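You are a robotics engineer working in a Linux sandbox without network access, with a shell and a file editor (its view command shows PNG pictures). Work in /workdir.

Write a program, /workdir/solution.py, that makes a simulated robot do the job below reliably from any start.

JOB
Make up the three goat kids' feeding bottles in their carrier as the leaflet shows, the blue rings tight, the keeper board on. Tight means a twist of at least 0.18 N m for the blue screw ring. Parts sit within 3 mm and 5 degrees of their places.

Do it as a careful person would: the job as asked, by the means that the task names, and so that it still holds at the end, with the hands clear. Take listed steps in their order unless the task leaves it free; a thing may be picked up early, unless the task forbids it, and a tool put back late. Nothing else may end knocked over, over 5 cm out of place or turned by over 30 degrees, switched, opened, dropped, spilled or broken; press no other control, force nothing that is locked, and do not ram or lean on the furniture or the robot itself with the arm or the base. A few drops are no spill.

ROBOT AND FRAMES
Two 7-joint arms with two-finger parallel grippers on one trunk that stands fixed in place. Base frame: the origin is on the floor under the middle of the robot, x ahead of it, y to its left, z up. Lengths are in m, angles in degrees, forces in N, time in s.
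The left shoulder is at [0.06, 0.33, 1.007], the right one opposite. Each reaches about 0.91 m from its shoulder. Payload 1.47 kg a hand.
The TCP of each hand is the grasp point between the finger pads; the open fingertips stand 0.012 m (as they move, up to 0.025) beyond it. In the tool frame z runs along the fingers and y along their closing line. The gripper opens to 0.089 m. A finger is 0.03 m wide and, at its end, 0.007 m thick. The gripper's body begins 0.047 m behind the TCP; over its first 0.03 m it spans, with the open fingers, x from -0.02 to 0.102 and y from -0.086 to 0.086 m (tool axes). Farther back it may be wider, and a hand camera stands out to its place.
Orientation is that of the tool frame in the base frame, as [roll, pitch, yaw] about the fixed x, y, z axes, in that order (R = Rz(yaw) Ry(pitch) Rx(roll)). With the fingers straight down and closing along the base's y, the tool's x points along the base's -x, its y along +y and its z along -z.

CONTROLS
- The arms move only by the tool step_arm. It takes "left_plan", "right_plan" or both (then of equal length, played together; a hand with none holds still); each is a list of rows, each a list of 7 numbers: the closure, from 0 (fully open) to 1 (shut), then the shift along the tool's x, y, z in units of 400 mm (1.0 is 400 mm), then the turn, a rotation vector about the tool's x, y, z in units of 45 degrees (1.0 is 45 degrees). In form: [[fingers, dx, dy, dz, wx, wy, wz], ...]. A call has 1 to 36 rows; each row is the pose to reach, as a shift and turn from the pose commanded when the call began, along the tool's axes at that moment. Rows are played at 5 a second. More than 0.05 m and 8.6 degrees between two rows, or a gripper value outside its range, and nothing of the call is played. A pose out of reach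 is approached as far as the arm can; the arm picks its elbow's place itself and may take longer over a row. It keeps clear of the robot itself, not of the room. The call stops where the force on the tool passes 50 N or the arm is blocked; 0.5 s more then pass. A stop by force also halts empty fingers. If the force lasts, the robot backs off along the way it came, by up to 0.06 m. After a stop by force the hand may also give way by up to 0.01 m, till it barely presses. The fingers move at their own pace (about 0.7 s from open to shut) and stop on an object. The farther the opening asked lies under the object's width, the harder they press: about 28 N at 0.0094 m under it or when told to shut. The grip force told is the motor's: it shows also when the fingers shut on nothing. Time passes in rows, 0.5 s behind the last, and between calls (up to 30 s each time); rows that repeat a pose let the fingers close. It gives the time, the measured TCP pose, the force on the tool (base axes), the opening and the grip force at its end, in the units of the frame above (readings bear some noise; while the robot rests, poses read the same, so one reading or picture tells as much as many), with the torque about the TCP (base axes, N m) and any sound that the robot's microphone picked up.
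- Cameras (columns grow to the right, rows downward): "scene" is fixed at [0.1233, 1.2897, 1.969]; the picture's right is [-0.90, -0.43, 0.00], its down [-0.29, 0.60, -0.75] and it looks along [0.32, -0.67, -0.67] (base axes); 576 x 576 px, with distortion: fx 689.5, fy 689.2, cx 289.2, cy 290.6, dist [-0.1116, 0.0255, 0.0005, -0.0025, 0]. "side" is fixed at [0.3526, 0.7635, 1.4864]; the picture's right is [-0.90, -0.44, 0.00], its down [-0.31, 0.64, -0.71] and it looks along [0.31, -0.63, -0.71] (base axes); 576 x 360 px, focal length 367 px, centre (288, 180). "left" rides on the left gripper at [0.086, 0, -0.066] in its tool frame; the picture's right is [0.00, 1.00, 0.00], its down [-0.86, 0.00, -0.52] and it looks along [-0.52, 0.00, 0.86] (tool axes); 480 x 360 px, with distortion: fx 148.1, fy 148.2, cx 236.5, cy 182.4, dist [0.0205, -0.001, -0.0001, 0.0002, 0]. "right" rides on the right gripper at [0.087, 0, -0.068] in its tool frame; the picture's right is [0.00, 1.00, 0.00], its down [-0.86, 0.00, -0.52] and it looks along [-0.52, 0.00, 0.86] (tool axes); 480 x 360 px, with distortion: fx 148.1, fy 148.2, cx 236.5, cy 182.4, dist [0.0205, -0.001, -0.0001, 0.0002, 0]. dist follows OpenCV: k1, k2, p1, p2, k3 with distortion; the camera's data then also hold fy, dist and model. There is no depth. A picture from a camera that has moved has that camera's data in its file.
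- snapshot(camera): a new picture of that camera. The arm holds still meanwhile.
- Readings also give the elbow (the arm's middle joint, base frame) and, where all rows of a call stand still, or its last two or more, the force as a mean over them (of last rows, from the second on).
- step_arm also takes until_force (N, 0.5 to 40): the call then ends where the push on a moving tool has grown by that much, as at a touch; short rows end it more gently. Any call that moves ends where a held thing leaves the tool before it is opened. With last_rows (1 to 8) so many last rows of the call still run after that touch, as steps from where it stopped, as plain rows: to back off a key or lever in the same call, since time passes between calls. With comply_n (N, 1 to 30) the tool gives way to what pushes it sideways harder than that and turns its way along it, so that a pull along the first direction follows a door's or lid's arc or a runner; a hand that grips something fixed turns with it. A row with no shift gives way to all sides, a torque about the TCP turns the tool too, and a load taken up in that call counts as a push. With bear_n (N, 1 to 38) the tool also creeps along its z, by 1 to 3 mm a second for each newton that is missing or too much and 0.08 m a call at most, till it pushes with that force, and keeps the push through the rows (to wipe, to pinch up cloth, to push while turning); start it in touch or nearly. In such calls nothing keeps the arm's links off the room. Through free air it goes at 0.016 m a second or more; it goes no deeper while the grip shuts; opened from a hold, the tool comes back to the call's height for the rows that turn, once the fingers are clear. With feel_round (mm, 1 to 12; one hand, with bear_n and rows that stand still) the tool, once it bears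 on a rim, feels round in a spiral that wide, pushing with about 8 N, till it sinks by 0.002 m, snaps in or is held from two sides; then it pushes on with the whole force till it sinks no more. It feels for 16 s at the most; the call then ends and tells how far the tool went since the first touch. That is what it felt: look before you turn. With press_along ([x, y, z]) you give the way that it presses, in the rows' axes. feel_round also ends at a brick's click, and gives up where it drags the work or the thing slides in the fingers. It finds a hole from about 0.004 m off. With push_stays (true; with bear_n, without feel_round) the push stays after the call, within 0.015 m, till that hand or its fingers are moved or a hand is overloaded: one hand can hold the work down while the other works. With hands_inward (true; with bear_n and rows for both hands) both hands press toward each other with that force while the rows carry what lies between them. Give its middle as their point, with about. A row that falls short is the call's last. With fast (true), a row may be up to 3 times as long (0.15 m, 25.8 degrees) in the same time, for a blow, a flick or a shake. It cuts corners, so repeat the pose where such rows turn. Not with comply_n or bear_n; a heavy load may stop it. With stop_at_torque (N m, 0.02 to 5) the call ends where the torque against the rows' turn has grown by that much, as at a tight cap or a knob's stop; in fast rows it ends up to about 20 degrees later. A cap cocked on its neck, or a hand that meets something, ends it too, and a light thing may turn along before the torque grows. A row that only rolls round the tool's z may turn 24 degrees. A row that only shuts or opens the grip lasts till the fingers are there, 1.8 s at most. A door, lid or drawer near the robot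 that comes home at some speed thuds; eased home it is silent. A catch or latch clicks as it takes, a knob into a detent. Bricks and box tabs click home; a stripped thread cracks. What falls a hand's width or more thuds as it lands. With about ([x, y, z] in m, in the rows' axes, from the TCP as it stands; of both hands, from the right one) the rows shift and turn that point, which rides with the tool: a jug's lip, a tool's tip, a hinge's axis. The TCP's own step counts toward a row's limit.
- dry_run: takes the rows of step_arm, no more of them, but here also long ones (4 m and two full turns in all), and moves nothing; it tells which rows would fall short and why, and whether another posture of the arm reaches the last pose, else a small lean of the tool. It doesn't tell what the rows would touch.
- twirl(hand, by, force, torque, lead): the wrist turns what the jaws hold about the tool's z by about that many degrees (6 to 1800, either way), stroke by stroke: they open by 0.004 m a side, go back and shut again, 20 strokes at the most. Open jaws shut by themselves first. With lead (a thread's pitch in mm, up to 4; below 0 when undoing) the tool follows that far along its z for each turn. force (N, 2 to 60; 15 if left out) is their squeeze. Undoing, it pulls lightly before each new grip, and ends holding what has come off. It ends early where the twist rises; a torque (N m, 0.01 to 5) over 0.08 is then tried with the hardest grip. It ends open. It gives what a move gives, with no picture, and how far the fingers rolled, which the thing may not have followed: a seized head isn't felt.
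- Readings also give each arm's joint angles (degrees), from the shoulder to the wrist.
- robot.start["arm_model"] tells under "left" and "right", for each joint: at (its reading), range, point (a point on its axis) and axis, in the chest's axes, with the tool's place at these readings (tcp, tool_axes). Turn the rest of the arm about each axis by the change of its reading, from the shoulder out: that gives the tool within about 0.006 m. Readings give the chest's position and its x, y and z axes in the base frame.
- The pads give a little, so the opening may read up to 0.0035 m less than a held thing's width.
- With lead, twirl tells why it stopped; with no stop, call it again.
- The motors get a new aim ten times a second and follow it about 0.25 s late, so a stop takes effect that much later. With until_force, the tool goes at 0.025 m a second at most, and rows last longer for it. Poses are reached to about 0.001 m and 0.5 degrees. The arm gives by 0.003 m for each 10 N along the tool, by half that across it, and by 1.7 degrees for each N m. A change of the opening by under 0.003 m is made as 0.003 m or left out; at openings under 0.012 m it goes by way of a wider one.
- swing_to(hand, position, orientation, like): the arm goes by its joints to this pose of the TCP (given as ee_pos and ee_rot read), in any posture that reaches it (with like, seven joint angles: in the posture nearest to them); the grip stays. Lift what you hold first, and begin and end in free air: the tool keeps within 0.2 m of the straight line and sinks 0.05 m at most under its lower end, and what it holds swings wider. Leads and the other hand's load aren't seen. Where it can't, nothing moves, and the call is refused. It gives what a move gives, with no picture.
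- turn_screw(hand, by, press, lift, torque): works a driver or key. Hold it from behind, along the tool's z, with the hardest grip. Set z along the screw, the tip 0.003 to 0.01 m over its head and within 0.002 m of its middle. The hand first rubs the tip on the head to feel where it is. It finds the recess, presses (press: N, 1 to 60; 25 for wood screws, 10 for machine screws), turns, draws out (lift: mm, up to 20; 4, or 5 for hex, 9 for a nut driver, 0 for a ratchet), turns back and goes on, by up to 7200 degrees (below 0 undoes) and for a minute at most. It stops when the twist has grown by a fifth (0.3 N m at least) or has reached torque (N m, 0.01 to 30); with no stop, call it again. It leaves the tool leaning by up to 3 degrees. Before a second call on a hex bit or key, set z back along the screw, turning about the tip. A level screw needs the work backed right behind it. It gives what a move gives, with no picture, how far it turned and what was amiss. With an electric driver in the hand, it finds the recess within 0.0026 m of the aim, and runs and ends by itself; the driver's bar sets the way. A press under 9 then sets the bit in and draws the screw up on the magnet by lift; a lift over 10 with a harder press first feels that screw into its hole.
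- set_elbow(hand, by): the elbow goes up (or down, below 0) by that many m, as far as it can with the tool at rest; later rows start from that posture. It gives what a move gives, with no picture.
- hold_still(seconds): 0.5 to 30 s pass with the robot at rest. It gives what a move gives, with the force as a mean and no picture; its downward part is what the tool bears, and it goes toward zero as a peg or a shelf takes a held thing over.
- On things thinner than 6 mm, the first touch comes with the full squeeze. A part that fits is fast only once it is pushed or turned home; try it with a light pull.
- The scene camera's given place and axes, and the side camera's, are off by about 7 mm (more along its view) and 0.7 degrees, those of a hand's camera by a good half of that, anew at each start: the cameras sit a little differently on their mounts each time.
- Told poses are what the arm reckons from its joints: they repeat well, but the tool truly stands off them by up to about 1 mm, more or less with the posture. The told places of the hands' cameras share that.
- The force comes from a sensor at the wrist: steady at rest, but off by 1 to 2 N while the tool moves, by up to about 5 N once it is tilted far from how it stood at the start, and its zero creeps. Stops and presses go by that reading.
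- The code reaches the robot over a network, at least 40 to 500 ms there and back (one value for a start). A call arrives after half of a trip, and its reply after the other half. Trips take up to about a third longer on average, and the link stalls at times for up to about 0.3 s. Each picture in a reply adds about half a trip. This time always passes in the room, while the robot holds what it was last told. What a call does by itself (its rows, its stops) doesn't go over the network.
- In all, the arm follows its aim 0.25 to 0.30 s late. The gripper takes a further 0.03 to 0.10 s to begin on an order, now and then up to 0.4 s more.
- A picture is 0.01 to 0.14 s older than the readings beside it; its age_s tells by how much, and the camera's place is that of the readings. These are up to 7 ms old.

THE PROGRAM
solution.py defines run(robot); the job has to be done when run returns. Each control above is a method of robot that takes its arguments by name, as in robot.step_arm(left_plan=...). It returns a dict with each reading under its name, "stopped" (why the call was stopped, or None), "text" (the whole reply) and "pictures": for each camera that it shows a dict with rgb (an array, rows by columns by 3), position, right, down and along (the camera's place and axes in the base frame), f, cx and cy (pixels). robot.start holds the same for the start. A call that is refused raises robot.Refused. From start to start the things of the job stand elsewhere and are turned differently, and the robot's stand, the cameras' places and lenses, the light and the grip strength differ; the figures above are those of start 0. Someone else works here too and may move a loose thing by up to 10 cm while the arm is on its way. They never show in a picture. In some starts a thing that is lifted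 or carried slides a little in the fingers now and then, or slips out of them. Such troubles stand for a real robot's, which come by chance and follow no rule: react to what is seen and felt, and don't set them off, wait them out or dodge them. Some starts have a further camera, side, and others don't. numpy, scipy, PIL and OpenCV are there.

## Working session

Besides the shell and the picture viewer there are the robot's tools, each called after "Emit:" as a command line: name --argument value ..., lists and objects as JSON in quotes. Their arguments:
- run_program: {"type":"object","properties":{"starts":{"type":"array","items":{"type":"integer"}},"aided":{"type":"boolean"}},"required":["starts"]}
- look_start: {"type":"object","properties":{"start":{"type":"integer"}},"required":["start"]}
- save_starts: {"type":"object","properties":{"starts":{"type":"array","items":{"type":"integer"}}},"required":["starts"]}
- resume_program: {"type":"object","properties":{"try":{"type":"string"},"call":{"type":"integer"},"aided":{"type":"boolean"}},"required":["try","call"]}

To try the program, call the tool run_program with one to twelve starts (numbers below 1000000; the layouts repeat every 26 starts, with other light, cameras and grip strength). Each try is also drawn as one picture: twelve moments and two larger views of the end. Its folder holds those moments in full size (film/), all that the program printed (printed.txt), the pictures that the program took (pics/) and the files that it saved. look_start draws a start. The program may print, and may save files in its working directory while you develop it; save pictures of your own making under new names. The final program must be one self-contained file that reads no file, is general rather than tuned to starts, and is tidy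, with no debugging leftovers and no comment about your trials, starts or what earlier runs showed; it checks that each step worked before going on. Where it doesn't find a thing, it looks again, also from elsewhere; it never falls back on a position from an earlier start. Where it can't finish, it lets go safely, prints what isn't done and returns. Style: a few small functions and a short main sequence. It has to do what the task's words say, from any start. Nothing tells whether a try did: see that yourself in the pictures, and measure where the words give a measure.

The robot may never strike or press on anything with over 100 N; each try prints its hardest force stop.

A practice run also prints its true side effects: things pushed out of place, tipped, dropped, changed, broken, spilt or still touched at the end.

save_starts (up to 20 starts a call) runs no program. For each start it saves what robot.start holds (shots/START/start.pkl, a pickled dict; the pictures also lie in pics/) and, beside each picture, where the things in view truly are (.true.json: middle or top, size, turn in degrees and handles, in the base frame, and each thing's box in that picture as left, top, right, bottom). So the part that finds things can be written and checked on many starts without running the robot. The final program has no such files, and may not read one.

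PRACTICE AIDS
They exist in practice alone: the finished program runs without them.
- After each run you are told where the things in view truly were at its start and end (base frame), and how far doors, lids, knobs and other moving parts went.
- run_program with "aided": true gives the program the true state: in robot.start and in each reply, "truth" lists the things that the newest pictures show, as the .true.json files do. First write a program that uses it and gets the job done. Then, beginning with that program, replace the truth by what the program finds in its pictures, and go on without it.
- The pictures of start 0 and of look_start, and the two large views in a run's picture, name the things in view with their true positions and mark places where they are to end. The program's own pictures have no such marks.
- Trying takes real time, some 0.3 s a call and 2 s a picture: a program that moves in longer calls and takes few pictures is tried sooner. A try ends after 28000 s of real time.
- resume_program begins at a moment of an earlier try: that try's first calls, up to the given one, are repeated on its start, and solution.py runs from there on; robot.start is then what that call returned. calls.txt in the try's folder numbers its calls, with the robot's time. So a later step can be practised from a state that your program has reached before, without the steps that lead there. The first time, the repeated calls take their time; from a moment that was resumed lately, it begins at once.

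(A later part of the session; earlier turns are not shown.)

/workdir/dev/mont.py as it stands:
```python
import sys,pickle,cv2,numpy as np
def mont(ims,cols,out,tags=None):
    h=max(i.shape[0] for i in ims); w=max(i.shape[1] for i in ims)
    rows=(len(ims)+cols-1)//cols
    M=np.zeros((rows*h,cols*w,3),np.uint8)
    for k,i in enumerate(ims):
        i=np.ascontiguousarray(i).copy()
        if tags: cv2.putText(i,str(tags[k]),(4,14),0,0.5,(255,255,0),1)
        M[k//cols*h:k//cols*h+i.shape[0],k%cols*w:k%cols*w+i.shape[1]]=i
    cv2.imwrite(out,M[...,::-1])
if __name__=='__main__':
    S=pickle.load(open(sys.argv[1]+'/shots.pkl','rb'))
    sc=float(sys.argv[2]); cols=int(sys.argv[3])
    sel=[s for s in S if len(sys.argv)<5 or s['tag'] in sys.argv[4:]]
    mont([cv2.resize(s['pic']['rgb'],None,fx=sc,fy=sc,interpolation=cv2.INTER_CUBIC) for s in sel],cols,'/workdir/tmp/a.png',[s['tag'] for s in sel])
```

```bash
cd /workdir; cat src/d_find.py src/e_arm.py
```

```text
FAIR, GOOD = 0.6, 0.8
# Tilts at which parts can rest on the table by themselves.
RESTS = {'bottle': (0, 90), 'valve': (0, 69, 134), 'teat': (0, 106), 'ring': (0, 90, 180)}
CELL = 0.004
GRID = np.stack(np.meshgrid(np.arange(0.42, 1.25, CELL), np.arange(-0.55, 0.8, CELL), indexing='ij'), -1)


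def colour_map(kinds, views, known, z):
    """For each grid cell at this height, the share of the views in which it has one of the kinds' colours."""
    places = np.dstack([GRID, np.full(GRID.shape[:2], z)])
    votes, seen = 0.03, 0.1
    for view in views:
        pixels = view.project(places)
        free = sample(view.cover(known), pixels, 9.0) < z
        coloured = np.max([view.coloured_like(kind) for kind in kinds], 0)
        votes, seen = votes + free * sample(coloured, pixels), seen + free
    return np.float32(votes / seen)


def stencil(outline, yaw, openings=()):
    half = int(np.hypot(*outline[:, :2].T).max() / CELL) + 5
    image = np.zeros((2 * half + 1,) * 2, np.float32)
    for value, rim in [(1.0, outline)] + [(0.0, rim) for rim in openings]:
        cells = (rim @ turn_about(UP, yaw).T)[:, 1::-1] / CELL + half
        cv2.fillConvexPoly(image, np.int32(cells * 16), value, shift=4)
    return image


def candidates(kind, views, known, count, load=(), fallen=False):
    """The places on the table where the kind's colour best fills its shape, and no more than that."""
    layers, yaws, scores = SOLIDS[kind][0], YAWS.get(kind, [0]), []
    if fallen and kind == 'bottle':
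        layers, yaws = [slab(.057, .026, .026)], range(0, 180, 10)
    maps = [colour_map({kind, *(k for k, _ in load)}, views, known, TABLE + o[0, 2]) for o in layers]
    for yaw in yaws:
        score = 0
        for outline, image in zip(layers, maps):
            inside = stencil(outline, yaw, OPENINGS[kind] if kind == 'board' else ())
            around = cv2.dilate(inside, np.ones((7, 7))) - cv2.dilate(inside, np.ones((3, 3)))
            score = score + cv2.filter2D(image, -1, inside / inside.sum() - 0.6 * around / around.sum())
        scores.append(score / len(layers))
    best, found = np.max(scores, 0) * (GRID[..., 0] > (0.75 if kind == 'leaflet' else 0.5)), []
    while len(found) < count and best.max() > 0.2:
        cell = np.unravel_index(best.argmax(), best.shape)
        found.append(Thing(kind, [*GRID[cell], TABLE], yaws[np.argmax([s[cell] for s in scores])]))
        best[np.linalg.norm(GRID - GRID[cell], axis=2) < 0.035] = 0
    return found


def measure(thing, views, others, **options):
    """A copy of the thing, moved to where the pictures show it. Its support tells how well they do."""
    trial = copy.copy(thing)
    fit([trial], views, others, **options)
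    return trial


def is_new(thing, known):
    return all(np.linalg.norm(thing.middle - t.middle) > 0.02 for t in known if t.kind == thing.kind)


def find(kind, views, known, count=1, load=()):
    """Things of this kind that stand on the table and are not among the known ones."""
    found = []
    shifts = (*POCKETS, -0.015, 0.015) if kind in ('carrier', 'board') else (0,)
    turns = (0, -30, 30) if kind == 'bottle' else (0,)
    for guess in candidates(kind, views, known, count + 3, load) if count else ():
        thing = max((measure(Thing(kind, guess.at((x, 0, 0)), guess.yaw + turn, load), views, known + found,
                             reaches=(10, 6, 4, 3, 2, 2)) for x in shifts for turn in turns), key=lambda t: t.support)
        if kind == 'bottle':
            thing.R = turn_about(UP, (thing.yaw + 135) % 90 - 135)
        if thing.support > FAIR and is_new(thing, known + found):
            found.append(thing)
        if len(found) == count:
            break
    return found


def lying(kind, place, pointing, tilt, roll=0):
    """A part that lies on the table at this place, rolled about its own axis."""
    thing = Thing(kind, place)
    thing.R = Rotation.from_euler('ZYZ', (pointing, tilt, roll), degrees=True).as_matrix()
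    thing.p -= (*(thing.middle - thing.p)[:2], thing.corners[:, 2].min() - TABLE)
    return thing


def fallen_poses(guess):
    """The ways in which a part may lie or lean near the guessed place."""
    if guess.kind == 'bottle':
        ways = product((-.02, -.01, 0, .01, .02), (0, 180), (0, 45))
        return [lying('bottle', guess.at((x, 0, 0)), guess.yaw + turn, 90, roll) for x, turn, roll in ways]
    return [lying(guess.kind, guess.p, *way) for way in product(range(0, 360, 45), (30, *RESTS[guess.kind][1:]))]


def find_lost(thing, views, known):
    """The best match for a thing that may stand, lie or lean anywhere; None if there is none."""
    kind = thing.kind
    found = [] if kind in SMALL else find(kind, views, known, load=thing.load)
    for guess in candidates(kind, views, known, 2, fallen=True) if kind in RESTS else ():
        nearest = sorted(views, key=lambda view: np.linalg.norm(view.eye - guess.p))[:5]
        trials = [measure(fallen, nearest, known, freedom=LYING) for fallen in fallen_poses(guess)]
        found += [t for t in trials if not t.upright or t.p[2] > TABLE + 0.008]
        found += [measure(guess, nearest, known)] if kind in SMALL else []
    enough = 50 if kind in SMALL else 170
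    return max((t for t in found if t.support > FAIR and t.seen > enough and is_new(t, known)), default=None,
               key=lambda t: t.support + 0.1 * any(abs(t.tilt - rest) < 8 for rest in RESTS.get(kind, ())))


def locate(thing, views, others):
    """Update the thing's pose: near its place if it shows well there, else wherever it shows best."""
    best = measure(thing, views, others, freedom=STANDING if thing.upright else LYING)
    if thing.upright and (best.support < GOOD or np.linalg.norm(best.p - thing.p) > 0.004):
        best = max([best, *find(thing.kind, views, others, load=thing.load)], key=lambda t: t.support)
    if best.support > FAIR:
        thing.p, thing.R = best.p, best.R
    return best.support > FAIR


def follow(thing, views, others):
    """Update the pose of a thing at the side of the pictures, only if they show plainly that it was moved."""
    here = measure(thing, views, others, reaches=(4, 2))
    if here.seen > 30 and here.support < 0.4:
        for found in find(thing.kind, views, others, load=thing.load):
            if found.support > GOOD and found.seen > 30:
                thing.p, thing.R = found.p, found.R


# ---------------------------------------------------------------- arms

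class Trouble(Exception):
    """A step did not work."""


def pose(heading, lean):
    """Tool axes: the fingers lean from straight down toward the heading, the camera on the far side."""
    return turn_about(UP, heading) @ turn_about(np.array([0, 1, 0]), -lean) @ np.diag([1.0, -1.0, -1.0])


def ahead(heading):
    return turn_about(UP, heading)[:, 0]


class Arm:
    def __init__(self, robot, side):
        self.robot, self.side, self.sign = robot, side, 1 if side == 'left' else -1
        self.shoulder = np.array([0.06, 0.33 * self.sign, 1.007])
        self.mount, self.closure, self.width, self.held = np.zeros(6), 0.0, 0.0, None
        self.read(robot.start)

    def read(self, reply):
        self.p, self.force, self.moment = (
            np.array(reply[f'{self.side}_{name}']) for name in ('ee_pos', 'wrist_force', 'moment'))
        self.R = Rotation.from_euler('xyz', reply[f'{self.side}_ee_rot'], degrees=True).as_matrix()
        self.opening, self.stopped = reply[f'{self.side}_opening'], reply.get('stopped')
        if self.held:
            self.held.p, self.held.R = self.p + self.R @ self.held_p, self.R @ self.held_R

    def call(self, control, **arguments):
        try:
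            self.read(getattr(self.robot, control)(**arguments))
        except self.robot.Refused as refusal:
            raise Trouble(f'the {self.side} arm refused a move: {refusal}') from None

    @property
    def heading(self):
        return heading_of(self.R)

    @property
    def lean(self):
        return np.degrees(np.arcsin(self.R[2, 0]))

    @property
    def gripping(self):
        return 0.6 * self.width < self.opening < self.width + 0.004

    def hold(self, thing):
        self.held, self.held_p, self.held_R = thing, self.R.T @ (thing.p - self.p), self.R.T @ thing.R

    def bearing(self, p):
        return np.degrees(np.arctan2(*(p - self.shoulder)[1::-1]))

    def spare_reach(self, p, R):
        wrist = p - 0.247 * R[:, 2] - self.shoulder
        along = wrist @ R[:, 2]
        return 0.649 - np.hypot(along, np.linalg.norm(wrist - along * R[:, 2]) - 0.076)

    def within_reach(self, p, R):
        while self.spare_reach(p, R) < 0.003:
            p = p - 0.001 * ahead(self.bearing(p))
        return p

    def play(self, way, step=0.04, turn=8.0, **options):
        """Go through the poses in turn. Returns why the arm stopped early, if it did."""
        poses, p0, R0 = [], self.p, self.R
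        for p, R in way:
            spin = Rotation.from_matrix(R @ R0.T).as_rotvec(degrees=True)
            count = int(max(np.linalg.norm(p - p0) / step, np.linalg.norm(spin) / turn) + 0.999) or 1
            poses += [(p0 + (p - p0) * s, turn_about(spin, s) @ R0) for s in np.arange(1, count + 1) / count]
            p0, R0 = p, R
        for first in range(0, len(poses), 36):
            rows = [[self.closure, *self.R.T @ (self.within_reach(p, R) - self.p) / 0.4,
                     *Rotation.from_matrix(self.R.T @ R).as_rotvec(degrees=True) / 45]
                    for p, R in poses[first:first + 36]]
            self.call('step_arm', **{f'{self.side}_plan': np.array(rows).tolist()}, **options)
            if self.stopped:
                break
        return self.stopped

    def move(self, *way, **options):
        """Move through free air."""
        if self.play([*way, way[-1]], **options):
            raise Trouble(f'the {self.side} arm stopped: {self.stopped}')
        if np.linalg.norm(self.within_reach(*way[-1]) - self.p) > 0.008:
            raise Trouble(f'the {self.side} arm fell short')

    def settle(self, p, R):
        for _ in range(3):
            if np.linalg.norm(self.within_reach(p, R) - self.p) > 0.0005:
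                self.move((p, R), step=0.02)

    def rise(self, by):
        self.move((self.p + UP * by, self.R))

    def jaws(self, width):
        self.closure = float(np.clip(1 - width / 0.089, 0, 1))
        self.call('step_arm', **{f'{self.side}_plan': [[self.closure, 0, 0, 0, 0, 0, 0]]})

    def grip(self, width):
        """Shut the jaws. Returns whether they stopped on something of this width."""
        self.width = width
        self.jaws(0)
        return self.gripping

    def rest(self):
        self.call('hold_still', seconds=0.5)

    def swing(self, p, R):
        """Go to a pose with the elbow up and the wrist untwisted."""
        angles = Rotation.from_matrix(R).as_euler('xyz', degrees=True)
        self.call('swing_to', hand=self.side, position=p.tolist(), orientation=angles.tolist(),
                  like=[0, 10, 0, 90, 0, 60, 0])

    def look(self):
        picture = self.robot.snapshot(camera=self.side)['pictures'][self.side]
        return View(picture, self.mount, self.p, self.R, self.opening)
```

```bash
cd /workdir; cat src/f_plan.py src/g_job.py
```

```text
# ---------------------------------------------------------------- grasps

# Per kind: height of the lowest fingertip corner over the foot, and the width that the jaws close on.
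GRIPS = {'bottle': (.102, .0352), 'valve': (.0115, .014), 'teat': (.024, .0115), 'ring': (.009, .0435),
         'board': (.0015, .059)}
# Parts that have fallen over are taken by their widest section, which is this far from their foot.
WAISTS = {'bottle': .067, 'valve': .009, 'teat': .002, 'ring': .011}
JAW_GAP, HOVER, LEANS = 0.014, 0.045, range(-30, 61, 5)


def surface(stack):
    """Points about 7 mm apart on the sides of a piece."""
    runs = [np.concatenate([[0], np.cumsum(np.linalg.norm(np.roll(o, -1, 0) - o, axis=1))]) for o in stack]
    shares = np.linspace(0, 1, int(runs[0][-1] / 0.007) + 2)
    rims = [np.column_stack([np.interp(shares * run[-1], run, np.append(c, c[0])) for c in outline.T])
            for run, outline in zip(runs, stack)]
    walls = [np.linspace(a, b, int((b[0, 2] - a[0, 2]) / 0.007) + 2).reshape(-1, 3) for a, b in zip(rims, rims[1:])]
    return np.vstack(rims + walls)


PINS = [[disc(.0045, .1164, x), disc(.0045, .135, x)] for x in POSTS]
SURFACES = {kind: np.vstack([surface(s) for s in stacks + PINS * (kind == 'carrier')])
            for kind, stacks in SOLIDS.items()}


def obstacles(things, near):
    points = np.vstack([t.at(SURFACES[t.kind]) for t in things])
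    return points[np.linalg.norm((points - near)[:, :2], axis=1) < 0.28]


def clearance(points, p, R, opening):
    """The least distance from the points to the hand, which is taken as a few boxes."""
    inner, tip = opening / 2, fingertip(opening)
    boxes = np.array([(-.015, inner, tip - .007, .015, inner + .007, tip),
                      (-.015, inner, tip - .04, .015, inner + .013, tip - .007),
                      (-.018, inner, -.047, .018, inner + .025, tip - .036),
                      (-.015, 0, -.09, .015, .054 + .38 * opening, -.032 - .3 * opening),
                      (-.027, 0, -.09, .027, .052, -.047),
                      (.03, 0, -.11, .104, .018, -.052),
                      (-.06, 0, -.3, .05, .05, -.075)])
    local = (points - p) @ R
    local[:, 1] = abs(local[:, 1])
    gaps = np.maximum(np.maximum(boxes[:, None, :3] - local, local - boxes[:, None, 3:]), 0)
    return np.sqrt((gaps ** 2).sum(-1).min(initial=1))


def grip_width(thing):
    return GRIPS[thing.kind][1] if thing.upright else np.ptp(thing.corners @ ahead(thing.pointing + 90))


def grip_point(thing, R):
    """Where the TCP has to be to grip the thing."""
    if thing.upright:
        corner = thing.p + UP * GRIPS[thing.kind][0]
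    else:
        corner = thing.at((0, 0, WAISTS[thing.kind]))
        corner[2] = max(TABLE + 0.002, corner[2] - 0.011)
    tip = corner + UP * 0.015 * abs(R[2, 0]) + np.copysign(0.005, R[2, 0]) * ahead(heading_of(R))
    return tip - R[:, 2] * fingertip(grip_width(thing))


def awkwardness(arm, thing, heading, lean, points, gap=JAW_GAP):
    """A cost for gripping the thing in this way: infinite out of reach, over 100 for a collision."""
    R = pose(heading, lean)
    p = grip_point(thing, R)
    twist, spare = abs(heading - arm.bearing(thing.p)), arm.spare_reach(p + UP * HOVER, R)
    if twist > 100 or spare < 0.004:
        return np.inf
    room = clearance(points, p, R, grip_width(thing) + gap)
    return (100 * (room < 0.002) + 20 * max(0, 1 - room / 0.012) ** 2 + 10 * max(0, 1 - spare / 0.03) ** 2
            + (twist / 40) ** 2 + abs(lean - 10) / 5)


def best_tipping(held_R):
    """The least tilt to which the hand can bring a part that it holds with these axes, and the lean for it."""
    return min((np.degrees(np.arccos(np.clip((pose(0, lean) @ held_R)[2, 2], -1, 1))), lean) for lean in LEANS)


# ---------------------------------------------------------------- the job

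COUNTS = {'carrier': 1, 'board': 1, 'ring': 3, 'valve': 3, 'teat': 3, 'leaflet': 1, 'bottle': 3}
# Poses for looking over the table: x, y, z, heading, lean.
LOOKOUTS = {'left': [(.66, .17, .95, -15, 5), (.62, .20, .95, -75, 25), (.62, .16, .95, 0, 40),
                     (.62, .22, .95, 55, 20), (.62, .42, .98, 0, 30)],
            'right': [(.64, -.20, .92, 20, 45), (.64, -.12, .92, 70, 15), (.62, -.16, .92, -30, 25),
                      (.55, -.30, .98, 10, 30)]}
# Per kind: the height over its seat at which it is lined up, and how far short of the seat it may touch.
# A squeezed teat stops on the valve's stem and sinks home when let go; a ring stops on the thread.
LANDINGS = {'bottle': (.045, .015), 'valve': (.016, .006), 'teat': (.021, .02), 'ring': (.028, .0125),
            'board': (.03, .01)}
CENTRED_ON = {'valve': ['bottle'], 'teat': ['valve'], 'ring': ['bottle', 'teat']}
HANDY_LEANS = {'left': range(13, 33), 'right': range(13, 48)}
THREAD_PITCH, THREAD_LENGTH, TIGHT = 0.003, 0.006, 0.26


class Job:
    def __init__(self, robot):
        self.left, self.right = self.arms = Arm(robot, 'left'), Arm(robot, 'right')
        self.loose = []

    def others(self, thing):
        return [part for t in self.loose if t is not thing for part in (t, *t.riders)]

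    def of_kind(self, *kinds):
        return [t for t in self.loose if t.kind in kinds]

    @property
    def carrier(self):
        return self.of_kind('carrier')[0]

    def to_come(self):
        """The bottles as they will stand in the carrier."""
        return [self.carrier.seated(kind, x) for x in POCKETS for kind in ('bottle', 'teat', 'ring')]

    # ------------------------------------------------------------ looking

    def tour(self, arm, shift=0.0):
        self.give_way(arm)
        views = []
        for x, y, z, heading, lean in LOOKOUTS[arm.side]:
            self.travel(arm, np.array([x + shift, y, max(z, self.headroom(arm) - 0.01)]), pose(heading, lean))
            views.append(arm.look())
        return views

    def survey(self):
        """Find everything, and find how each hand camera sits on its bracket."""
        for arm in self.arms:
            arm.swing(*self.home(arm))
        tours = [self.tour(self.right), self.tour(self.left)]
        views = tours[0] + tours[1]
        marks = [t for kind in ('carrier', 'board', 'ring', 'valve', 'teat')
                 for t in candidates(kind, views, [], COUNTS[kind])]
        for tour in tours:
            fit(marks, tour, mount=True, reaches=(10, 8, 6, 4, 3, 2, 2, 2))
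        for shift in (0.04, -0.05, None):
            for kind, count in COUNTS.items():
                self.loose += find(kind, views, self.loose, count - len(self.of_kind(kind)))
            missing = [k for k, count in COUNTS.items() if k != 'leaflet' and len(self.of_kind(k)) < count]
            if not missing:
                return
            if shift:
                views = self.tour(self.right, shift) + self.tour(self.left, shift)
        raise Trouble('these were not found: ' + ', '.join(missing))

    def refresh(self, view, target=None):
        """Measure the target anew, and follow other things that were moved. Returns whether the target shows."""
        seen = target is not None and locate(target, [view], self.others(target))
        for thing in self.loose:
            if thing not in (target, self.left.held, self.right.held) and thing.kind != 'leaflet':
                follow(thing, [view], self.others(thing))
        return seen

    def search(self, thing):
        """Look all over the table for a thing that is not where it was, and may have fallen over."""
        for shift in (0, -0.07, 0.05):
            views = [view for arm in self.arms if not arm.held for view in self.tour(arm, shift)]
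            found = find_lost(thing, views, self.others(thing))
            if found:
                thing.p, thing.R = found.p, found.R
                return
        raise Trouble(f'a {thing.kind} is lost')

    def inspect(self, kind, x, view, **options):
        """Measure the part that should be at this place in the carrier."""
        others = [self.carrier.seated(k, at) for k, at in self.carrier.load if at != x or SEATS[k] > SEATS[kind]]
        return measure(self.carrier.seated(kind, x), [view], self.loose + others, **options)

    # ------------------------------------------------------------ moving about

    def home(self, arm):
        return np.array([0.5, 0.42 * arm.sign, 1.0]), pose(0, arm.lean if arm.held else 25)

    def park(self, arm):
        """Take the arm aside, and undo the drift of its posture."""
        if np.linalg.norm(arm.p - self.home(arm)[0]) > 0.03:
            self.travel(arm, *self.home(arm))
            if not arm.held:
                arm.swing(*self.home(arm))

    def give_way(self, arm):
        """Take the other arm out of this one's way."""
        self.park(self.right if arm is self.left else self.left)

    def headroom(self, arm):
        """The height of the TCP at which the hand and its load pass over everything."""
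        tops = [t.at(SURFACES[t.kind])[:, 2].max() for t in self.others(arm.held) if t.kind != 'leaflet']
        return max([TABLE + 0.135, *tops]) + 0.02 + max(0.03, np.linalg.norm(arm.held_p) if arm.held else 0)

    def travel(self, arm, p, R):
        """Go up, across and down again; a short way is gone directly."""
        if np.linalg.norm((p - arm.p)[:2]) < 0.015 and abs(heading_of(R @ arm.R.T)) < 8:
            return arm.move((p, R))
        z = self.headroom(arm)
        start, end = (q + UP * max(0, z - q[2]) for q in (arm.p, p))
        arm.move((start, arm.R), (end, R), *[(end, R)] * int(p[2] < z - 0.02), (p, R))

    # ------------------------------------------------------------ taking

    def best_grip(self, arm, thing, more=()):
        """The cost of the easiest way to take a thing, and its heading and lean."""
        points = obstacles(self.others(thing) + list(more), thing.p)
        headings, leans = arm.bearing(thing.p) + np.arange(-100, 101, 10), LEANS
        if thing.kind == 'board':
            headings, leans = [(thing.yaw + 180) % 180 - 180], (10, 15)
        elif 20 < thing.tilt < 165:
            headings = thing.pointing + np.array([-180, 0, 180])
        costs = [(awkwardness(arm, thing, *way, points), way) for way in product(headings, leans)]
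        return min((cost + self.later_cost(arm, thing, *way) if cost < 100 else cost, way) for cost, way in costs)

    def later_cost(self, arm, thing, heading, lean):
        """The grip has to let a fallen part be tipped up, and a square one be lined up with the carrier."""
        if not thing.upright:
            return best_tipping(pose(heading, lean).T @ thing.R)[0] / 3
        if thing.kind != 'board' and (lean not in HANDY_LEANS[arm.side] or abs(heading - arm.bearing(thing.p)) > 75):
            return 55
        if thing.kind not in ('bottle', 'board'):
            return 0
        seat = self.carrier.seated(*next(step for step in STEPS[len(self.carrier.load):] if step[0] == thing.kind))
        return min(50, awkwardness(self.left, seat, heading + seat.yaw - thing.yaw, lean,
                                   obstacles(self.others(thing), seat.p), 0.006))

    def choose_arm(self, thing):
        cost = self.best_grip(self.left, thing)[0]
        if thing.kind in ('bottle', 'board') or cost < 14 or cost <= self.best_grip(self.right, thing)[0]:
            return self.left
        return self.right

    def try_to_take(self, arm, thing, R):
        """One go at gripping a thing. Returns False if it was not where it was expected."""
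        width = grip_width(thing)
        self.give_way(arm)
        arm.closure = 1 - (width + JAW_GAP) / 0.089
        self.travel(arm, grip_point(thing, R) + UP * HOVER, R)
        for allowed in (0.01, 0.003):
            expected = grip_point(thing, R)
            if not self.refresh(arm.look(), thing):
                arm.rise(HOVER)
                if not self.refresh(arm.look(), thing):
                    self.search(thing)
                return False
            p = grip_point(thing, R)
            room = clearance(obstacles(self.others(thing), p), p, R, arm.opening)
            if np.linalg.norm(p - expected) > allowed or room < 0.001:
                return False
            if arm.p[2] > p[2] + 0.01:
                arm.move((p + UP * 0.025, R))
                if arm.play([(p, R)], until_force=6):
                    arm.rise(HOVER)
                    return False
        arm.settle(p, R)
        if not arm.grip(width):
            arm.jaws(width + JAW_GAP)
            arm.rise(HOVER)
            return False
        arm.hold(thing)
        arm.held_p[1] = 0
        if thing.kind == 'board':
            arm.held_R = arm.R.T @ turn_about(UP, arm.heading)
        arm.rise(0.02)
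        return True

    def take(self, thing):
        """Pick a thing up, upright, with the arm that suits it, and return that arm."""
        for go in range(10):
            arm = self.choose_arm(thing)
            cost, way = self.best_grip(arm, thing)
            if cost > 100 or go == 6:
                self.make_room(thing)
            elif self.try_to_take(arm, thing, pose(*way)):
                if thing.upright:
                    return arm
                self.set_down(arm)
                self.search(thing)
        raise Trouble(f'a {thing.kind} could not be gripped')

    def make_room(self, thing):
        """Draw the board away from the carrier; for any other part, move its nearest neighbour."""
        if thing.kind == 'board':
            return self.draw_off(thing)
        for other in sorted(self.of_kind(*SMALL), key=lambda t: np.linalg.norm(t.p - thing.p)):
            if 0 < np.linalg.norm(other.p - thing.p) < 0.1 and self.best_grip(self.choose_arm(other), other)[0] < 100:
                return self.set_down(self.take(other))
        raise Trouble(f'there is no room to grip a {thing.kind}')

    def draw_off(self, board):
        """Slide the board sideways, with the shut fingers in its middle hole."""
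        arm, R = self.left, pose((board.yaw + 180) % 180 - 180, 10)
        offset, away = UP * 0.006 - R[:, 2] * fingertip(0), R[:, 1] * np.sign(R[:, 1] @ (board.p - self.carrier.p))
        self.give_way(arm)
        arm.closure = 1.0
        self.travel(arm, board.p + offset + UP * HOVER, R)
        expected = board.p
        if not self.refresh(arm.look(), board):
            return self.search(board)
        if np.linalg.norm(board.p - expected) < 0.005 and not arm.play([(board.p + offset, R)], until_force=6):
            arm.play([(board.p + offset + away * 0.035, R)], until_force=10)
            board.p = board.p + away * 0.022
        arm.rise(HOVER)

    def fetch(self, kind):
        """Get a thing of this kind into the left hand: first one that sits badly, else the easiest."""
        thing = min(self.of_kind(kind), key=lambda t: (not self.carrier.bears(t), self.best_grip(self.left, t)[0]))
        for _ in range(3):
            arm = self.take(thing)
            if arm is self.left and (kind == 'board' or round(arm.lean) in HANDY_LEANS['left']):
                return thing
            self.set_down(arm)
        raise Trouble(f'a {kind} could not be passed to the left hand')

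    def check_grip(self, arm, view):
        """See how the held thing sits in the fingers now."""
        thing = arm.held
        if not arm.gripping:
            raise Trouble(f'a {thing.kind} slipped out of the fingers')
        seen = measure(thing, [view], [], freedom=IN_HAND, reaches=(8, 6, 4, 3, 2, 2))
        if seen.support > FAIR:
            thing.p, thing.R = seen.p, seen.R
            arm.hold(thing)

    # ------------------------------------------------------------ putting down

    def lower(self, arm, foot, R, gap):
        """Lower the held thing onto its place. Returns how far short of it the thing came to rest."""
        p = foot - R @ arm.held_p
        if not arm.play([(p + UP * gap, R)], until_force=6):
            arm.settle(p + UP * gap, R)
            arm.play([(p - UP * 0.006, R)], step=0.002, until_force=7 if arm.held.kind in ('bottle', 'board') else 4)
        return arm.held.p[2] - foot[2]

    def let_go(self, arm, thing, z):
        """Leave the thing standing at this height."""
        arm.held, thing.p, thing.R = None, np.array([*thing.p[:2], z]), turn_about(UP, thing.yaw)
        arm.jaws(arm.width + 0.007)
        arm.rise(HOVER)

    def free_spot(self, arm, lean):
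        """A clear place on the table for the held thing, from which the left arm can take it."""
        thing, spots = arm.held, []
        points = np.vstack([t.at(SURFACES[t.kind]) for t in self.others(thing) + self.to_come()])
        tree, rim = cKDTree(points[:, :2]), (SOLIDS[thing.kind][0][0] @ thing.R.T)[:, :2]
        later = [(self.left, 20)] if thing.upright else [(arm, LEANS[0]), (arm, LEANS[-1])]
        for x, y in product(np.arange(0.56, 0.8, 0.02), np.arange(-0.32, 0.6, 0.02)):
            spot, room = Thing(thing.kind, (x, y, TABLE)), tree.query(np.vstack([rim, rim / 2]) + (x, y))[0].min()
            if room > 0.015:
                near = points[np.linalg.norm(points - spot.p, axis=1) < 0.28]
                costs = [min(150, awkwardness(a, spot, self.putting_heading(a, spot.p), way, near))
                         for a, way in [(arm, lean), *later]]
                spots.append((costs[0] + np.mean(costs[1:]) + 0.1 / min(room, 0.06) + 0.3 / (x - TABLE_EDGE)
                              + np.linalg.norm(spot.p - thing.p), x, y))
        if not spots or min(spots)[0] > 100:
            raise Trouble(f'there is no free place for a {thing.kind}')
        return np.array([*min(spots)[1:], TABLE])

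    def putting_heading(self, arm, foot):
        square = arm.held and arm.held.kind not in SMALL and arm.held.upright
        return arm.heading if square else arm.bearing(foot)

    def set_down(self, arm):
        """Stand the held thing on a free place on the table, as nearly upright as the hand can lean."""
        thing = arm.held
        lean, allowed = (arm.lean, 0.012) if thing.upright else (best_tipping(arm.held_R)[1], 0.04)
        self.give_way(arm)
        foot = self.free_spot(arm, lean)
        for _ in range(3):
            R = pose(self.putting_heading(arm, foot), lean)
            self.travel(arm, foot - R @ arm.held_p + UP * 0.07, R)
            view = arm.look()
            self.check_grip(arm, view)
            self.refresh(view)
            planned, foot = foot, self.free_spot(arm, lean)
            if np.allclose(planned, foot) and (self.lower(arm, foot, R, allowed) < allowed or not arm.gripping):
                return self.let_go(arm, thing, TABLE)
        raise Trouble(f'a {thing.kind} could not be put down')

    def clear_carrier(self):
        """Move away the parts that could not be reached once the bottles stand in the carrier."""
        for thing in self.of_kind(*SMALL):
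            now, later = (min(self.best_grip(a, thing, more)[0] for a in self.arms) for more in ((), self.to_come()))
            if later > max(27, now + 5):
                self.set_down(self.take(thing))

    # ------------------------------------------------------------ seating

    def seat_pose(self, thing, foot):
        """The tool's axes for seating the held thing upright."""
        arm = self.left
        upright = turn_about(UP, self.carrier.yaw) @ arm.held_R.T
        if thing.kind in ('bottle', 'board'):
            return upright
        lean, points = np.degrees(np.arcsin(upright[2, 0])), obstacles(self.others(thing), foot)
        points = points[np.linalg.norm((points - foot)[:, :2], axis=1) > 0.033]
        heading = min(arm.bearing(foot) + np.arange(-40, 41, 10),
                      key=lambda h: awkwardness(arm, Thing(thing.kind, foot), h, lean, points, 0.007))
        return turn_about(UP, heading - heading_of(upright)) @ upright

    def aim(self, thing, x):
        """Measure the seat from just in front of it, with the held thing in the same picture."""
        arm = self.left
        for _ in range(4):
            expected = self.carrier.seated(thing.kind, x).p
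            R = self.seat_pose(thing, expected)
            back = 0.1 * ahead(heading_of(R) + 90) if thing.kind == 'board' else 0.045 * ahead(heading_of(R))
            self.give_way(arm)
            self.travel(arm, np.array([*(expected - R @ arm.held_p)[:2], self.headroom(arm)]) - back, R)
            view = arm.look()
            self.check_grip(arm, view)
            if not self.refresh(view, self.carrier):
                self.search(self.carrier)
                continue
            foot = self.carrier.seated(thing.kind, x).p
            below = [self.inspect(kind, x, view) for kind in CENTRED_ON.get(thing.kind, [])]
            if below:
                foot[:2] = np.mean([part.p[:2] for part in below], 0)
            if np.linalg.norm(foot - expected) < 0.006 and all(part.support > FAIR for part in below):
                return foot
        raise Trouble(f'the place for a {thing.kind} could not be seen')

    def put_on(self, thing, x):
        """Lower the held thing until it is on its seat or has slipped onto it, and return the seat."""
        arm, (gap, allowed) = self.left, LANDINGS[thing.kind]
        for _ in range(3):
            foot = self.aim(thing, x)
            R = self.seat_pose(thing, foot)
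            arm.move((np.array([*(foot - R @ arm.held_p)[:2], arm.p[2]]), R))
            if any(-0.005 < self.lower(arm, foot, R, gap) < allowed or not arm.gripping for _ in range(2)):
                return foot
        raise Trouble(f'a {thing.kind} does not go home')

    def sits(self, kind, x):
        """Look whether a part that was let go sits in its place."""
        part = self.inspect(kind, x, self.left.look(), freedom=ON_SEAT)
        offset = part.p - self.carrier.seated(kind, x).p
        return part.support > FAIR and np.hypot(*offset[:2]) < 0.004 and abs(offset[2]) < (
            0.008 if kind == 'teat' else 0.005)

    # ------------------------------------------------------------ screwing

    def turn_ring(self, foot, heading, lean, sink=0.0, step=8.0, **options):
        """Turn the hand about the ring's axis. Returns why it stopped early, if it did."""
        arm = self.left
        offset = arm.R.T @ (foot - arm.p)
        shares = np.linspace(0, 1, int(abs(heading - arm.heading) / step) + 2)[1:]
        axes = [pose(arm.heading + (heading - arm.heading) * s, lean) for s in shares]
        return arm.play([(foot - UP * sink * s - R @ offset, R) for s, R in zip(shares, axes)],
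                        turn=step + 0.5, **options)

    def twist(self, foot):
        arm = self.left
        arm.rest()
        return (arm.moment + np.cross(arm.p - foot, arm.force))[2]

    def regrip_ring(self, foot, heading):
        """Take the ring anew at this heading. Returns the twist that the open hand reads."""
        arm, R = self.left, pose(heading, 20)
        arm.jaws(0.051)
        self.turn_ring(foot, heading, 20, step=20, fast=True)
        arm.settle(grip_point(Thing('ring', foot), R), R)
        slack = self.twist(foot)
        if not arm.grip(GRIPS['ring'][1]) or arm.opening < 0.04:
            raise Trouble('a ring is not on its bottle')
        return slack

    def is_tight(self, foot, slack):
        """Turn on in small steps, until the ring holds the twist at rest."""
        for _ in range(6):
            if self.twist(foot) - slack > TIGHT:
                return True
            self.turn_ring(foot, self.left.heading - 2, 20)
        return self.twist(foot) - slack > TIGHT

    def screw(self, seat):
        """Screw the held ring down, stroke by stroke. One that binds in its first turn is undone again."""
        arm, turned, tight = self.left, 0.0, False
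        span = [h for h in arm.bearing(seat) + np.arange(-60, 71, 5)
                if arm.spare_reach(grip_point(Thing('ring', seat), pose(h, 20)), pose(h, 20)) > 0.013]
        if len(span) < 5:
            raise Trouble('a ring is too far away to be turned')
        self.turn_ring(seat, arm.heading - 30, arm.lean, 0.001)
        while not tight:
            if turned > 1500:
                raise Trouble('a ring does not come tight')
            foot = seat + UP * max(0.002, THREAD_LENGTH - THREAD_PITCH * turned / 360)
            slack = self.regrip_ring(foot, span[-1])
            tight = self.turn_ring(foot, span[0], 20, 0.0015, stop_at_torque=0.17) and self.is_tight(foot, slack)
            turned += span[-1] - arm.heading
        if turned < 360:
            for _ in np.arange(0, turned + 150, span[-1] - span[0]):
                self.regrip_ring(foot, span[0])
                self.turn_ring(foot, span[-1], 20, -0.001)
            raise Trouble('a ring binds on its thread')

    # ------------------------------------------------------------ steps

    def fit_part(self, kind, x):
        if kind == 'bottle':
            self.clear_carrier()
        thing = self.fetch(kind)
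        seat = self.put_on(thing, x)
        self.left.held = None
        try:
            if kind == 'ring':
                self.screw(seat)
        finally:
            self.let_go(self.left, thing, seat[2] + THREAD_LENGTH * (kind == 'ring'))
        self.loose.remove(thing)
        if kind != 'ring' and not self.sits(kind, x):
            self.loose.append(thing)
            raise Trouble(f'a {kind} did not stay in its place')
        self.carrier.load.append((kind, x))

    def empty_hands(self):
        """Put down what is still held, and look for what has slipped out."""
        for arm in self.arms:
            thing = arm.held
            if thing and arm.gripping:
                self.set_down(arm)
            elif thing:
                self.let_go(arm, thing, TABLE)
                self.search(thing)

    def do_step(self, kind, x):
        for tries_left in range(4, -1, -1):
            try:
                self.empty_hands()
                return self.fit_part(kind, x)
            except Trouble:
                if not tries_left:
                    raise

    def withdraw(self):
        """Put down what is still held, if need be on what is right below it, and take the hands away."""
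        with suppress(Trouble):
            self.empty_hands()
        for arm in self.arms:
            with suppress(Trouble):
                if arm.held:
                    self.lower(arm, np.array([*arm.held.p[:2], TABLE]), arm.R, 0.01)
                    self.let_go(arm, arm.held, TABLE)
                self.park(arm)


STEPS = [(kind, x) for kind in ('bottle', 'valve', 'teat', 'ring') for x in POCKETS[::-1]] + [('board', 0.0)]


def run(robot):
    job, steps = Job(robot), list(STEPS)
    try:
        job.survey()
        while steps:
            job.do_step(*steps[0])
            steps.pop(0)
    except Exception as trouble:
        print(f'Stopped: {trouble}. Not fitted:', ', '.join(kind for kind, _ in steps))
    job.withdraw()
```

```bash
cd /workdir; dev/mk; cat dev/harness.py; cat dev/vlib.py; cat dev/show.py; cat dev/brief; cat dev/falls; ls dev; ls runs | tail -20
```

```text
1087 solution.py


# ======== dev harness (aided) ========
import pickle, builtins, time, traceback
LOG = open('log.txt', 'w'); SH = open('shots.pkl', 'wb')
def log(*a): builtins.print('%6.1f' % G['clock'], *a, file=LOG, flush=True)
G = dict(clock=0., truth=[], job=None, n=0, stack=[], calls=0)
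KIND = {'carrier': 'carrier', 'feeding': 'bottle', 'valve': 'valve', 'teat': 'teat', 'ring': 'ring', 'keeper': 'board', 'leaflet': 'leaflet'}
HALF = {'carrier': .0675, 'bottle': .059, 'valve': .0114, 'teat': .024, 'ring': .011, 'board': .006, 'leaflet': .133}
def mm(v): return '[' + ' '.join('%.1f' % (1000 * x) for x in v) + ']'
def true_of(t):
    c = t.at((0, 0, HALF[t.kind])); ts = [u for u in G['truth'] if any(k in u['name'] and v == t.kind for k, v in KIND.items())]
    if not ts: return None, None
    u = min(ts, key=lambda u: np.linalg.norm(u['centre'] - c)); return u, c - u['centre']
def err(t):
    u, e = true_of(t)
    if u is None: return t.kind + ' no-truth'
    return '%s e%s tilt%d/%d%s s%.2f/%d' % (t.kind, mm(e), u['tilt'], t.tilt, ' y%.1f' % ((t.yaw - u['yaw'] + 45) % 90 - 45) if t.kind in YAWS else '', getattr(t, 'support', -1), getattr(t, 'seen', -1))
class Spy:
    def __init__(s, r): s.r = r; s.start = r.start; s.Refused = r.Refused
    def __getattr__(s, n):
        def f(**kw):
            r = getattr(s.r, n)(**kw); G['calls'] += 1
            G['clock'] = r.get('clock', G['clock'])
            if 'truth' in r and n == 'snapshot': G['truth'] = r['truth']
            if n != 'snapshot':
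                G['last'] = r
                for l in r['text'].split('\n'):
                    if l and not l.startswith(('left', 'right', 'chest', 'clock', 'stops so far')) and 'changed by as much' not in l and 'torque grew' not in l: log('   TEXT', G['calls'], '/'.join(G['stack']), l[:90])
                if 'left the tool' in r['text'] or 'thud' in r['text']:
                    for a in (G['job'].left, G['job'].right):
                        if a.held:
                            s.r.hold_still(seconds=1); G['calls'] += 2; G['truth'] = s.r.snapshot(camera='scene')['truth']
                            log('   DROP', a.side, r[a.side + '_ee_pos'], r[a.side + '_opening'], a.held.kind, true_of(a.held)[0])
            return r
        return f
_look = Arm.look
def look(s):
    v = _look(s); j = G['job']; G['n'] += 1; G['view'] = v
    pic = dict(v.picture); pic['rgb'] = cv2.imencode('.png', pic['rgb'])[1]
    pickle.dump(dict(n=G['n'], tag='/'.join(G['stack']), cam=s.side, pic=pic, p=s.p, R=s.R, opening=s.opening, truth=G['truth'], mount=s.mount.copy(), clock=G['clock'],
                     things=[(t.kind, t.p.copy(), t.R.copy(), t is s.held) for t in j.others(None)]), SH); SH.flush()
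    if s.held:
        u, e = true_of(s.held)
        if u is None or np.linalg.norm(e) > .0025 or abs(u['tilt'] - s.held.tilt) > 3: log('   SLIP? #%d' % G['n'], err(s.held), 'open', s.opening)
    return v
Arm.look = look
def wrap(name, after=None):
    f = getattr(Job, name)
    def g(s, *a, **k):
        G['job'] = s; G['stack'].append(name)
        try: r = f(s, *a, **k)
        except Trouble as t:
            if G.get('tr') is not t: G['tr'] = t; log('TROUBLE in', name, t, 'call', G['calls'])
            raise
        except Exception:
            log(traceback.format_exc()); raise
        finally: G['stack'].pop()
        if after: after(s, r, *a)
        return r
    setattr(Job, name, g)
def q(arm): return 'q' + str([round(x) for x in G['last'][arm.side + '_joint angles']]).replace(' ', '')
wrap('survey', lambda s, r: log('survey', [t.kind[0] + '%.2f' % t.support for t in s.loose], 'mounts', [(mm(a.mount[:3]), np.degrees(a.mount[3:]).round(2).tolist()) for a in (s.left, s.right)]))
wrap('try_to_take', lambda s, r, arm, t, R: log('take #%d' % G['n'], arm.side, r, t.kind, t.p.round(3), 'h%.0f l%.0f' % (arm.heading, arm.lean), 'open', arm.opening, q(arm)))
def after_aim(s, r, t, x):
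    tg = s.carrier if t.kind in ('bottle', 'board') else Thing(CENTRED_ON[t.kind][0], [*r[:2], TABLE + SEATS[CENTRED_ON[t.kind][0]]]); a, b = true_of(t)[1], true_of(tg)[1]
    log(' aim #%d' % G['n'], 'held', err(t), '| target', err(tg), '| MISS', mm((b - a)[:2]) if a is not None and b is not None else None)
wrap('aim', after_aim)
wrap('lower', lambda s, r, arm, foot, *a: log('  lower', arm.held.kind, 'short %.1f' % (r * 1000), 'lat', mm((arm.held.p - foot)[:2]), 'f', arm.force, 'stop', bool(arm.stopped), q(arm), 'call', G['calls'], 'REJ' if foot[2] > .745 and not -.005 < r < LANDINGS[arm.held.kind][1] else ''))
wrap('set_down', lambda s, r, arm: log('set_down', arm.side, arm.p.round(3)))
wrap('twist', lambda s, r, foot: log('    twist %.3f h%.0f' % (r, s.left.heading), 'f', s.left.force, 'z %.4f' % s.left.p[2], 'open', s.left.opening))
def after_tight(s, r, foot, slack): G['tw'] = (s.left.moment + np.cross(s.left.p - foot, s.left.force))[2] - slack
wrap('is_tight', after_tight)
wrap('screw', lambda s, r, seat: log('  screwed twist %.2f' % G['tw']))
wrap('fit_part', lambda s, r, kind, x: log('DONE #%d' % G['n'], kind, 'call', G['calls']))
def after_sits(s, r, kind, x):
    u = s.inspect(kind, x, G['view'], freedom=ON_SEAT); t = true_of(u)[0]
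    log('  sits', kind, r, mm(u.p - s.carrier.seated(kind, x).p), 'tilt %.1f' % np.degrees(np.arccos(u.R[2, 2])), 's%.2f' % u.support, t and (t['centre'], t['tilt']))
wrap('sits', after_sits)
_refresh = Job.refresh
def refresh(s, view, target=None):
    was = [(t, t.p.copy()) for t in s.loose]; r = _refresh(s, view, target)
    for t, p in was:
        if np.linalg.norm(t.p - p) > .008: log('  MOVED #%d' % G['n'], 'target' if t is target else 'side', t.p[:2].round(3), 'by', mm((t.p - p)[:2]), err(t))
    if target and not r: log('  UNSEEN #%d' % G['n'], err(target))
    return r
Job.refresh = refresh
wrap('search', lambda s, r, t: log('  SEARCHED', err(t)))
wrap('draw_off', lambda s, r, t: log('  DRAWN', t.p.round(3), s.left.force))
wrap('make_room', lambda s, r, t: log('  ROOM for', t.kind))
for n in ('empty_hands', 'tour', 'put_on', 'fetch', 'clear_carrier'): wrap(n)
_run = run
def run(robot):
    t0 = time.process_time()
    try: _run(Spy(robot))
    except Exception: log(traceback.format_exc()); builtins.print('CRASH')
    log('END cpu %.0f' % (time.process_time() - t0))
import pickle, sys, time, glob
sys.path.insert(0,'/workdir/dev')
from mont import mont
exec(''.join(open(f).read() for f in sorted(glob.glob('/workdir/'+__import__('os').environ.get('SRC','src')+'/[a-f]_*.py'))))
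KIND={'carrier':'carrier','feeding':'bottle','valve':'valve','teat':'teat','ring':'ring','keeper':'board'}
HALF={'carrier':.0675,'bottle':.059,'valve':.0114,'teat':.024,'ring':.011,'board':.006}
def kind_of(t): return next(v for k,v in KIND.items() if k in t['name'])
def from_truth(t):
    k=kind_of(t); T=Thing(k,np.subtract(t['centre'],[0,0,HALF[k]]),t['yaw']); T.tilt0=t['tilt']
    if abs(T.p[2]-TABLE)<.0012: T.p[2]=TABLE
    T.p0=T.p.copy(); T.yaw0=t['yaw']; return T
def load(run): return pickle.load(open(f'/workdir/runs/{run}/shots.pkl','rb'))
def view(s,mount): return View(s['pic'],mount,s['p'],s['R'],s['opening'])
def draw(v,things,others=(),k=3,box=None,cover=True):
    im=cv2.resize(v.picture['rgb'],None,fx=k,fy=k,interpolation=cv2.INTER_CUBIC)
    if cover:
        c=cv2.resize((v.cover([])>8).astype(np.uint8),None,fx=k,fy=k,interpolation=cv2.INTER_NEAREST)
        im[(cv2.dilate(c,np.ones((3,3)))-c)>0]=(255,0,255)
    for t in things:
        places,normals=outlines(v,t,v.cover([u for u in (*things,*others) if u is not t]))
        if len(places):
            o=edge_offsets(v,places,normals,t.kind,2); px=v.project(places)
            for p,d in zip(px,o):
                cv2.circle(im,tuple(np.int32((p+.5)*k-.5)),1,(0,255,0) if abs(d)<1 else (255,255,0) if np.isfinite(d) else (255,0,0),-1)
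    if box is not None: x,y,w,h=box; im=im[max(0,y*k):(y+h)*k,max(0,x*k):(x+w)*k]
    return im
np.set_printoptions(suppress=True,linewidth=160)
def parts(s): return [t for t in s['truth'] if any(k in t['name'] for k in KIND) and 'leaflet' not in t['name']]
import sys; sys.path.insert(0,'/workdir/dev')
from vlib import *
def shots(run):
    f=open(f'/workdir/runs/{run}/shots.pkl','rb'); out={}
    while True:
        try: s=pickle.load(f)
        except EOFError: return out
        s['pic']['rgb']=cv2.imdecode(s['pic']['rgb'],1); out[s['n']]=s
def things_of(s):
    ts=[]
    for k,p,R,h in s['things']:
        t=Thing(k,p); t.R=R; t.held=h; ts.append(t)
    return ts
if __name__=='__main__':
    run=sys.argv[1]; S=shots(run); ims=[]
    crop='c' in sys.argv[2]; ov='o' in sys.argv[2]
    for n in map(int,sys.argv[3:]):
        s=S[n]; v=view(s,s['mount']); ts=things_of(s)
        print(n,s['tag'],s['cam'],s['p'].round(4),s['opening'],'clock',s['clock'])
        im=draw(v,[t for t in ts if t.kind!='leaflet'] if ov else [],k=4 if crop else 2,box=(160,110,160,190) if crop else None,cover=False)
        im=np.ascontiguousarray(im); cv2.putText(im,str(n),(5,25),0,.8,(255,255,0),2); ims.append(im)
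    cols=3 if crop else 2
    while len(ims)%cols and len(ims)>cols: ims.append(np.zeros_like(ims[0]))
    im=np.vstack([np.hstack(ims[i:i+cols]) for i in range(0,len(ims),cols)])
    cv2.imwrite('/workdir/tmp/show.png',im[...,::-1])
#!/bin/bash
# dev/brief RUNPREFIX : only the unusual lines
cd /workdir; for d in runs/$1*; do echo "== $d $(grep -c DONE $d/log.txt) done; passes $(grep -c set_down $d/log.txt); twists $(grep screwed $d/log.txt | awk '{printf "%s ", $4}') $(tail -1 $d/log.txt)"; grep -E "TEXT|DROP|SLIP|TROUBLE|Error|line |take.*False|sits.*False|REJ|MOVED|UNSEEN|SEARCHED|DRAWN|ROOM|FALL" $d/log.txt | sed -E 's/ q\[[^]]*\]//; s/ f \[[^]]*\]//; s/ s-?[0-9.]+\/-?[0-9]+//' | cut -c1-${W:-170}; done
#!/bin/bash
cd /workdir; for d in runs/$1*; do echo "== $d"; grep -E "FALL|SEARCHED|TROUBLE (gave|in (search|make|free|set|fetch|aim|put))|set_down|DONE|Error|ROOM|UNSEEN" $d/log.txt | grep -v staged | sed -E 's/ e\[[^]]*\]//; s/ y-?[0-9.]+ s.*//; s/ s[0-9.]+\/.*//; s/ call.*//; s/#[0-9]+ //; s/^ *[0-9.]+ +//; s/set_down left/put/; s/SEARCHED/S/; s/bottle/b/; s/valve/v/' | uniq | tr '\n' ';' | cut -c1-${W:-900}; echo; done
acc.py
base.py
brief
drops.py
drops2.py
drops3.py
e1.py
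e2.py
e3.py
e3lib.py
e4.py
e4lib.py
e5.py
e6.py
falls
harness.py
lg
mk
mkv
mont.py
moves.py
probe_bare.py
probe_curve.py
probe_parts.py
probe_press.py
probe_seton.py
probe_twist.py
probe_undo.py
prof.py
retest.py
seq.py
shape.py
sheet.py
show.py
t1.py
t10.py
t11.py
t12.py
t13.py
t14.py
t15.py
t16.py
t17.py
t18.py
t19.py
t2.py
t20.py
t21.py
t22.py
t23.py
t24.py
t25.py
t26.py
t27.py
t28.py
t29.py
t3.py
t30.py
t4.py
t5.py
t6.py
t7.py
t8.py
t9.py
vlib.py
x1.py
x2.py
x3.py
x4.py
x5.py
x6.py
x7.py
x8.py
x9.py
048_start117
049_start200
050_start200
051_start200
052_start200
053_start200
054_start200
055_start200
056_start120
056_start121
056_start122
056_start123
056_start124
056_start125
056_start126
056_start127
056_start128
056_start129
056_start130
056_start131
```

```bash
cd /workdir; ls runs/056_start127 | head -30; cat runs/056_start127/printed.txt | cut -c1-170 | sed -n 1,200p | grep -n "" | sed -n 40,110p
```

```text
calls.txt
film
film.png
log.txt
pics
printed.txt
shots.pkl
solution.py
```

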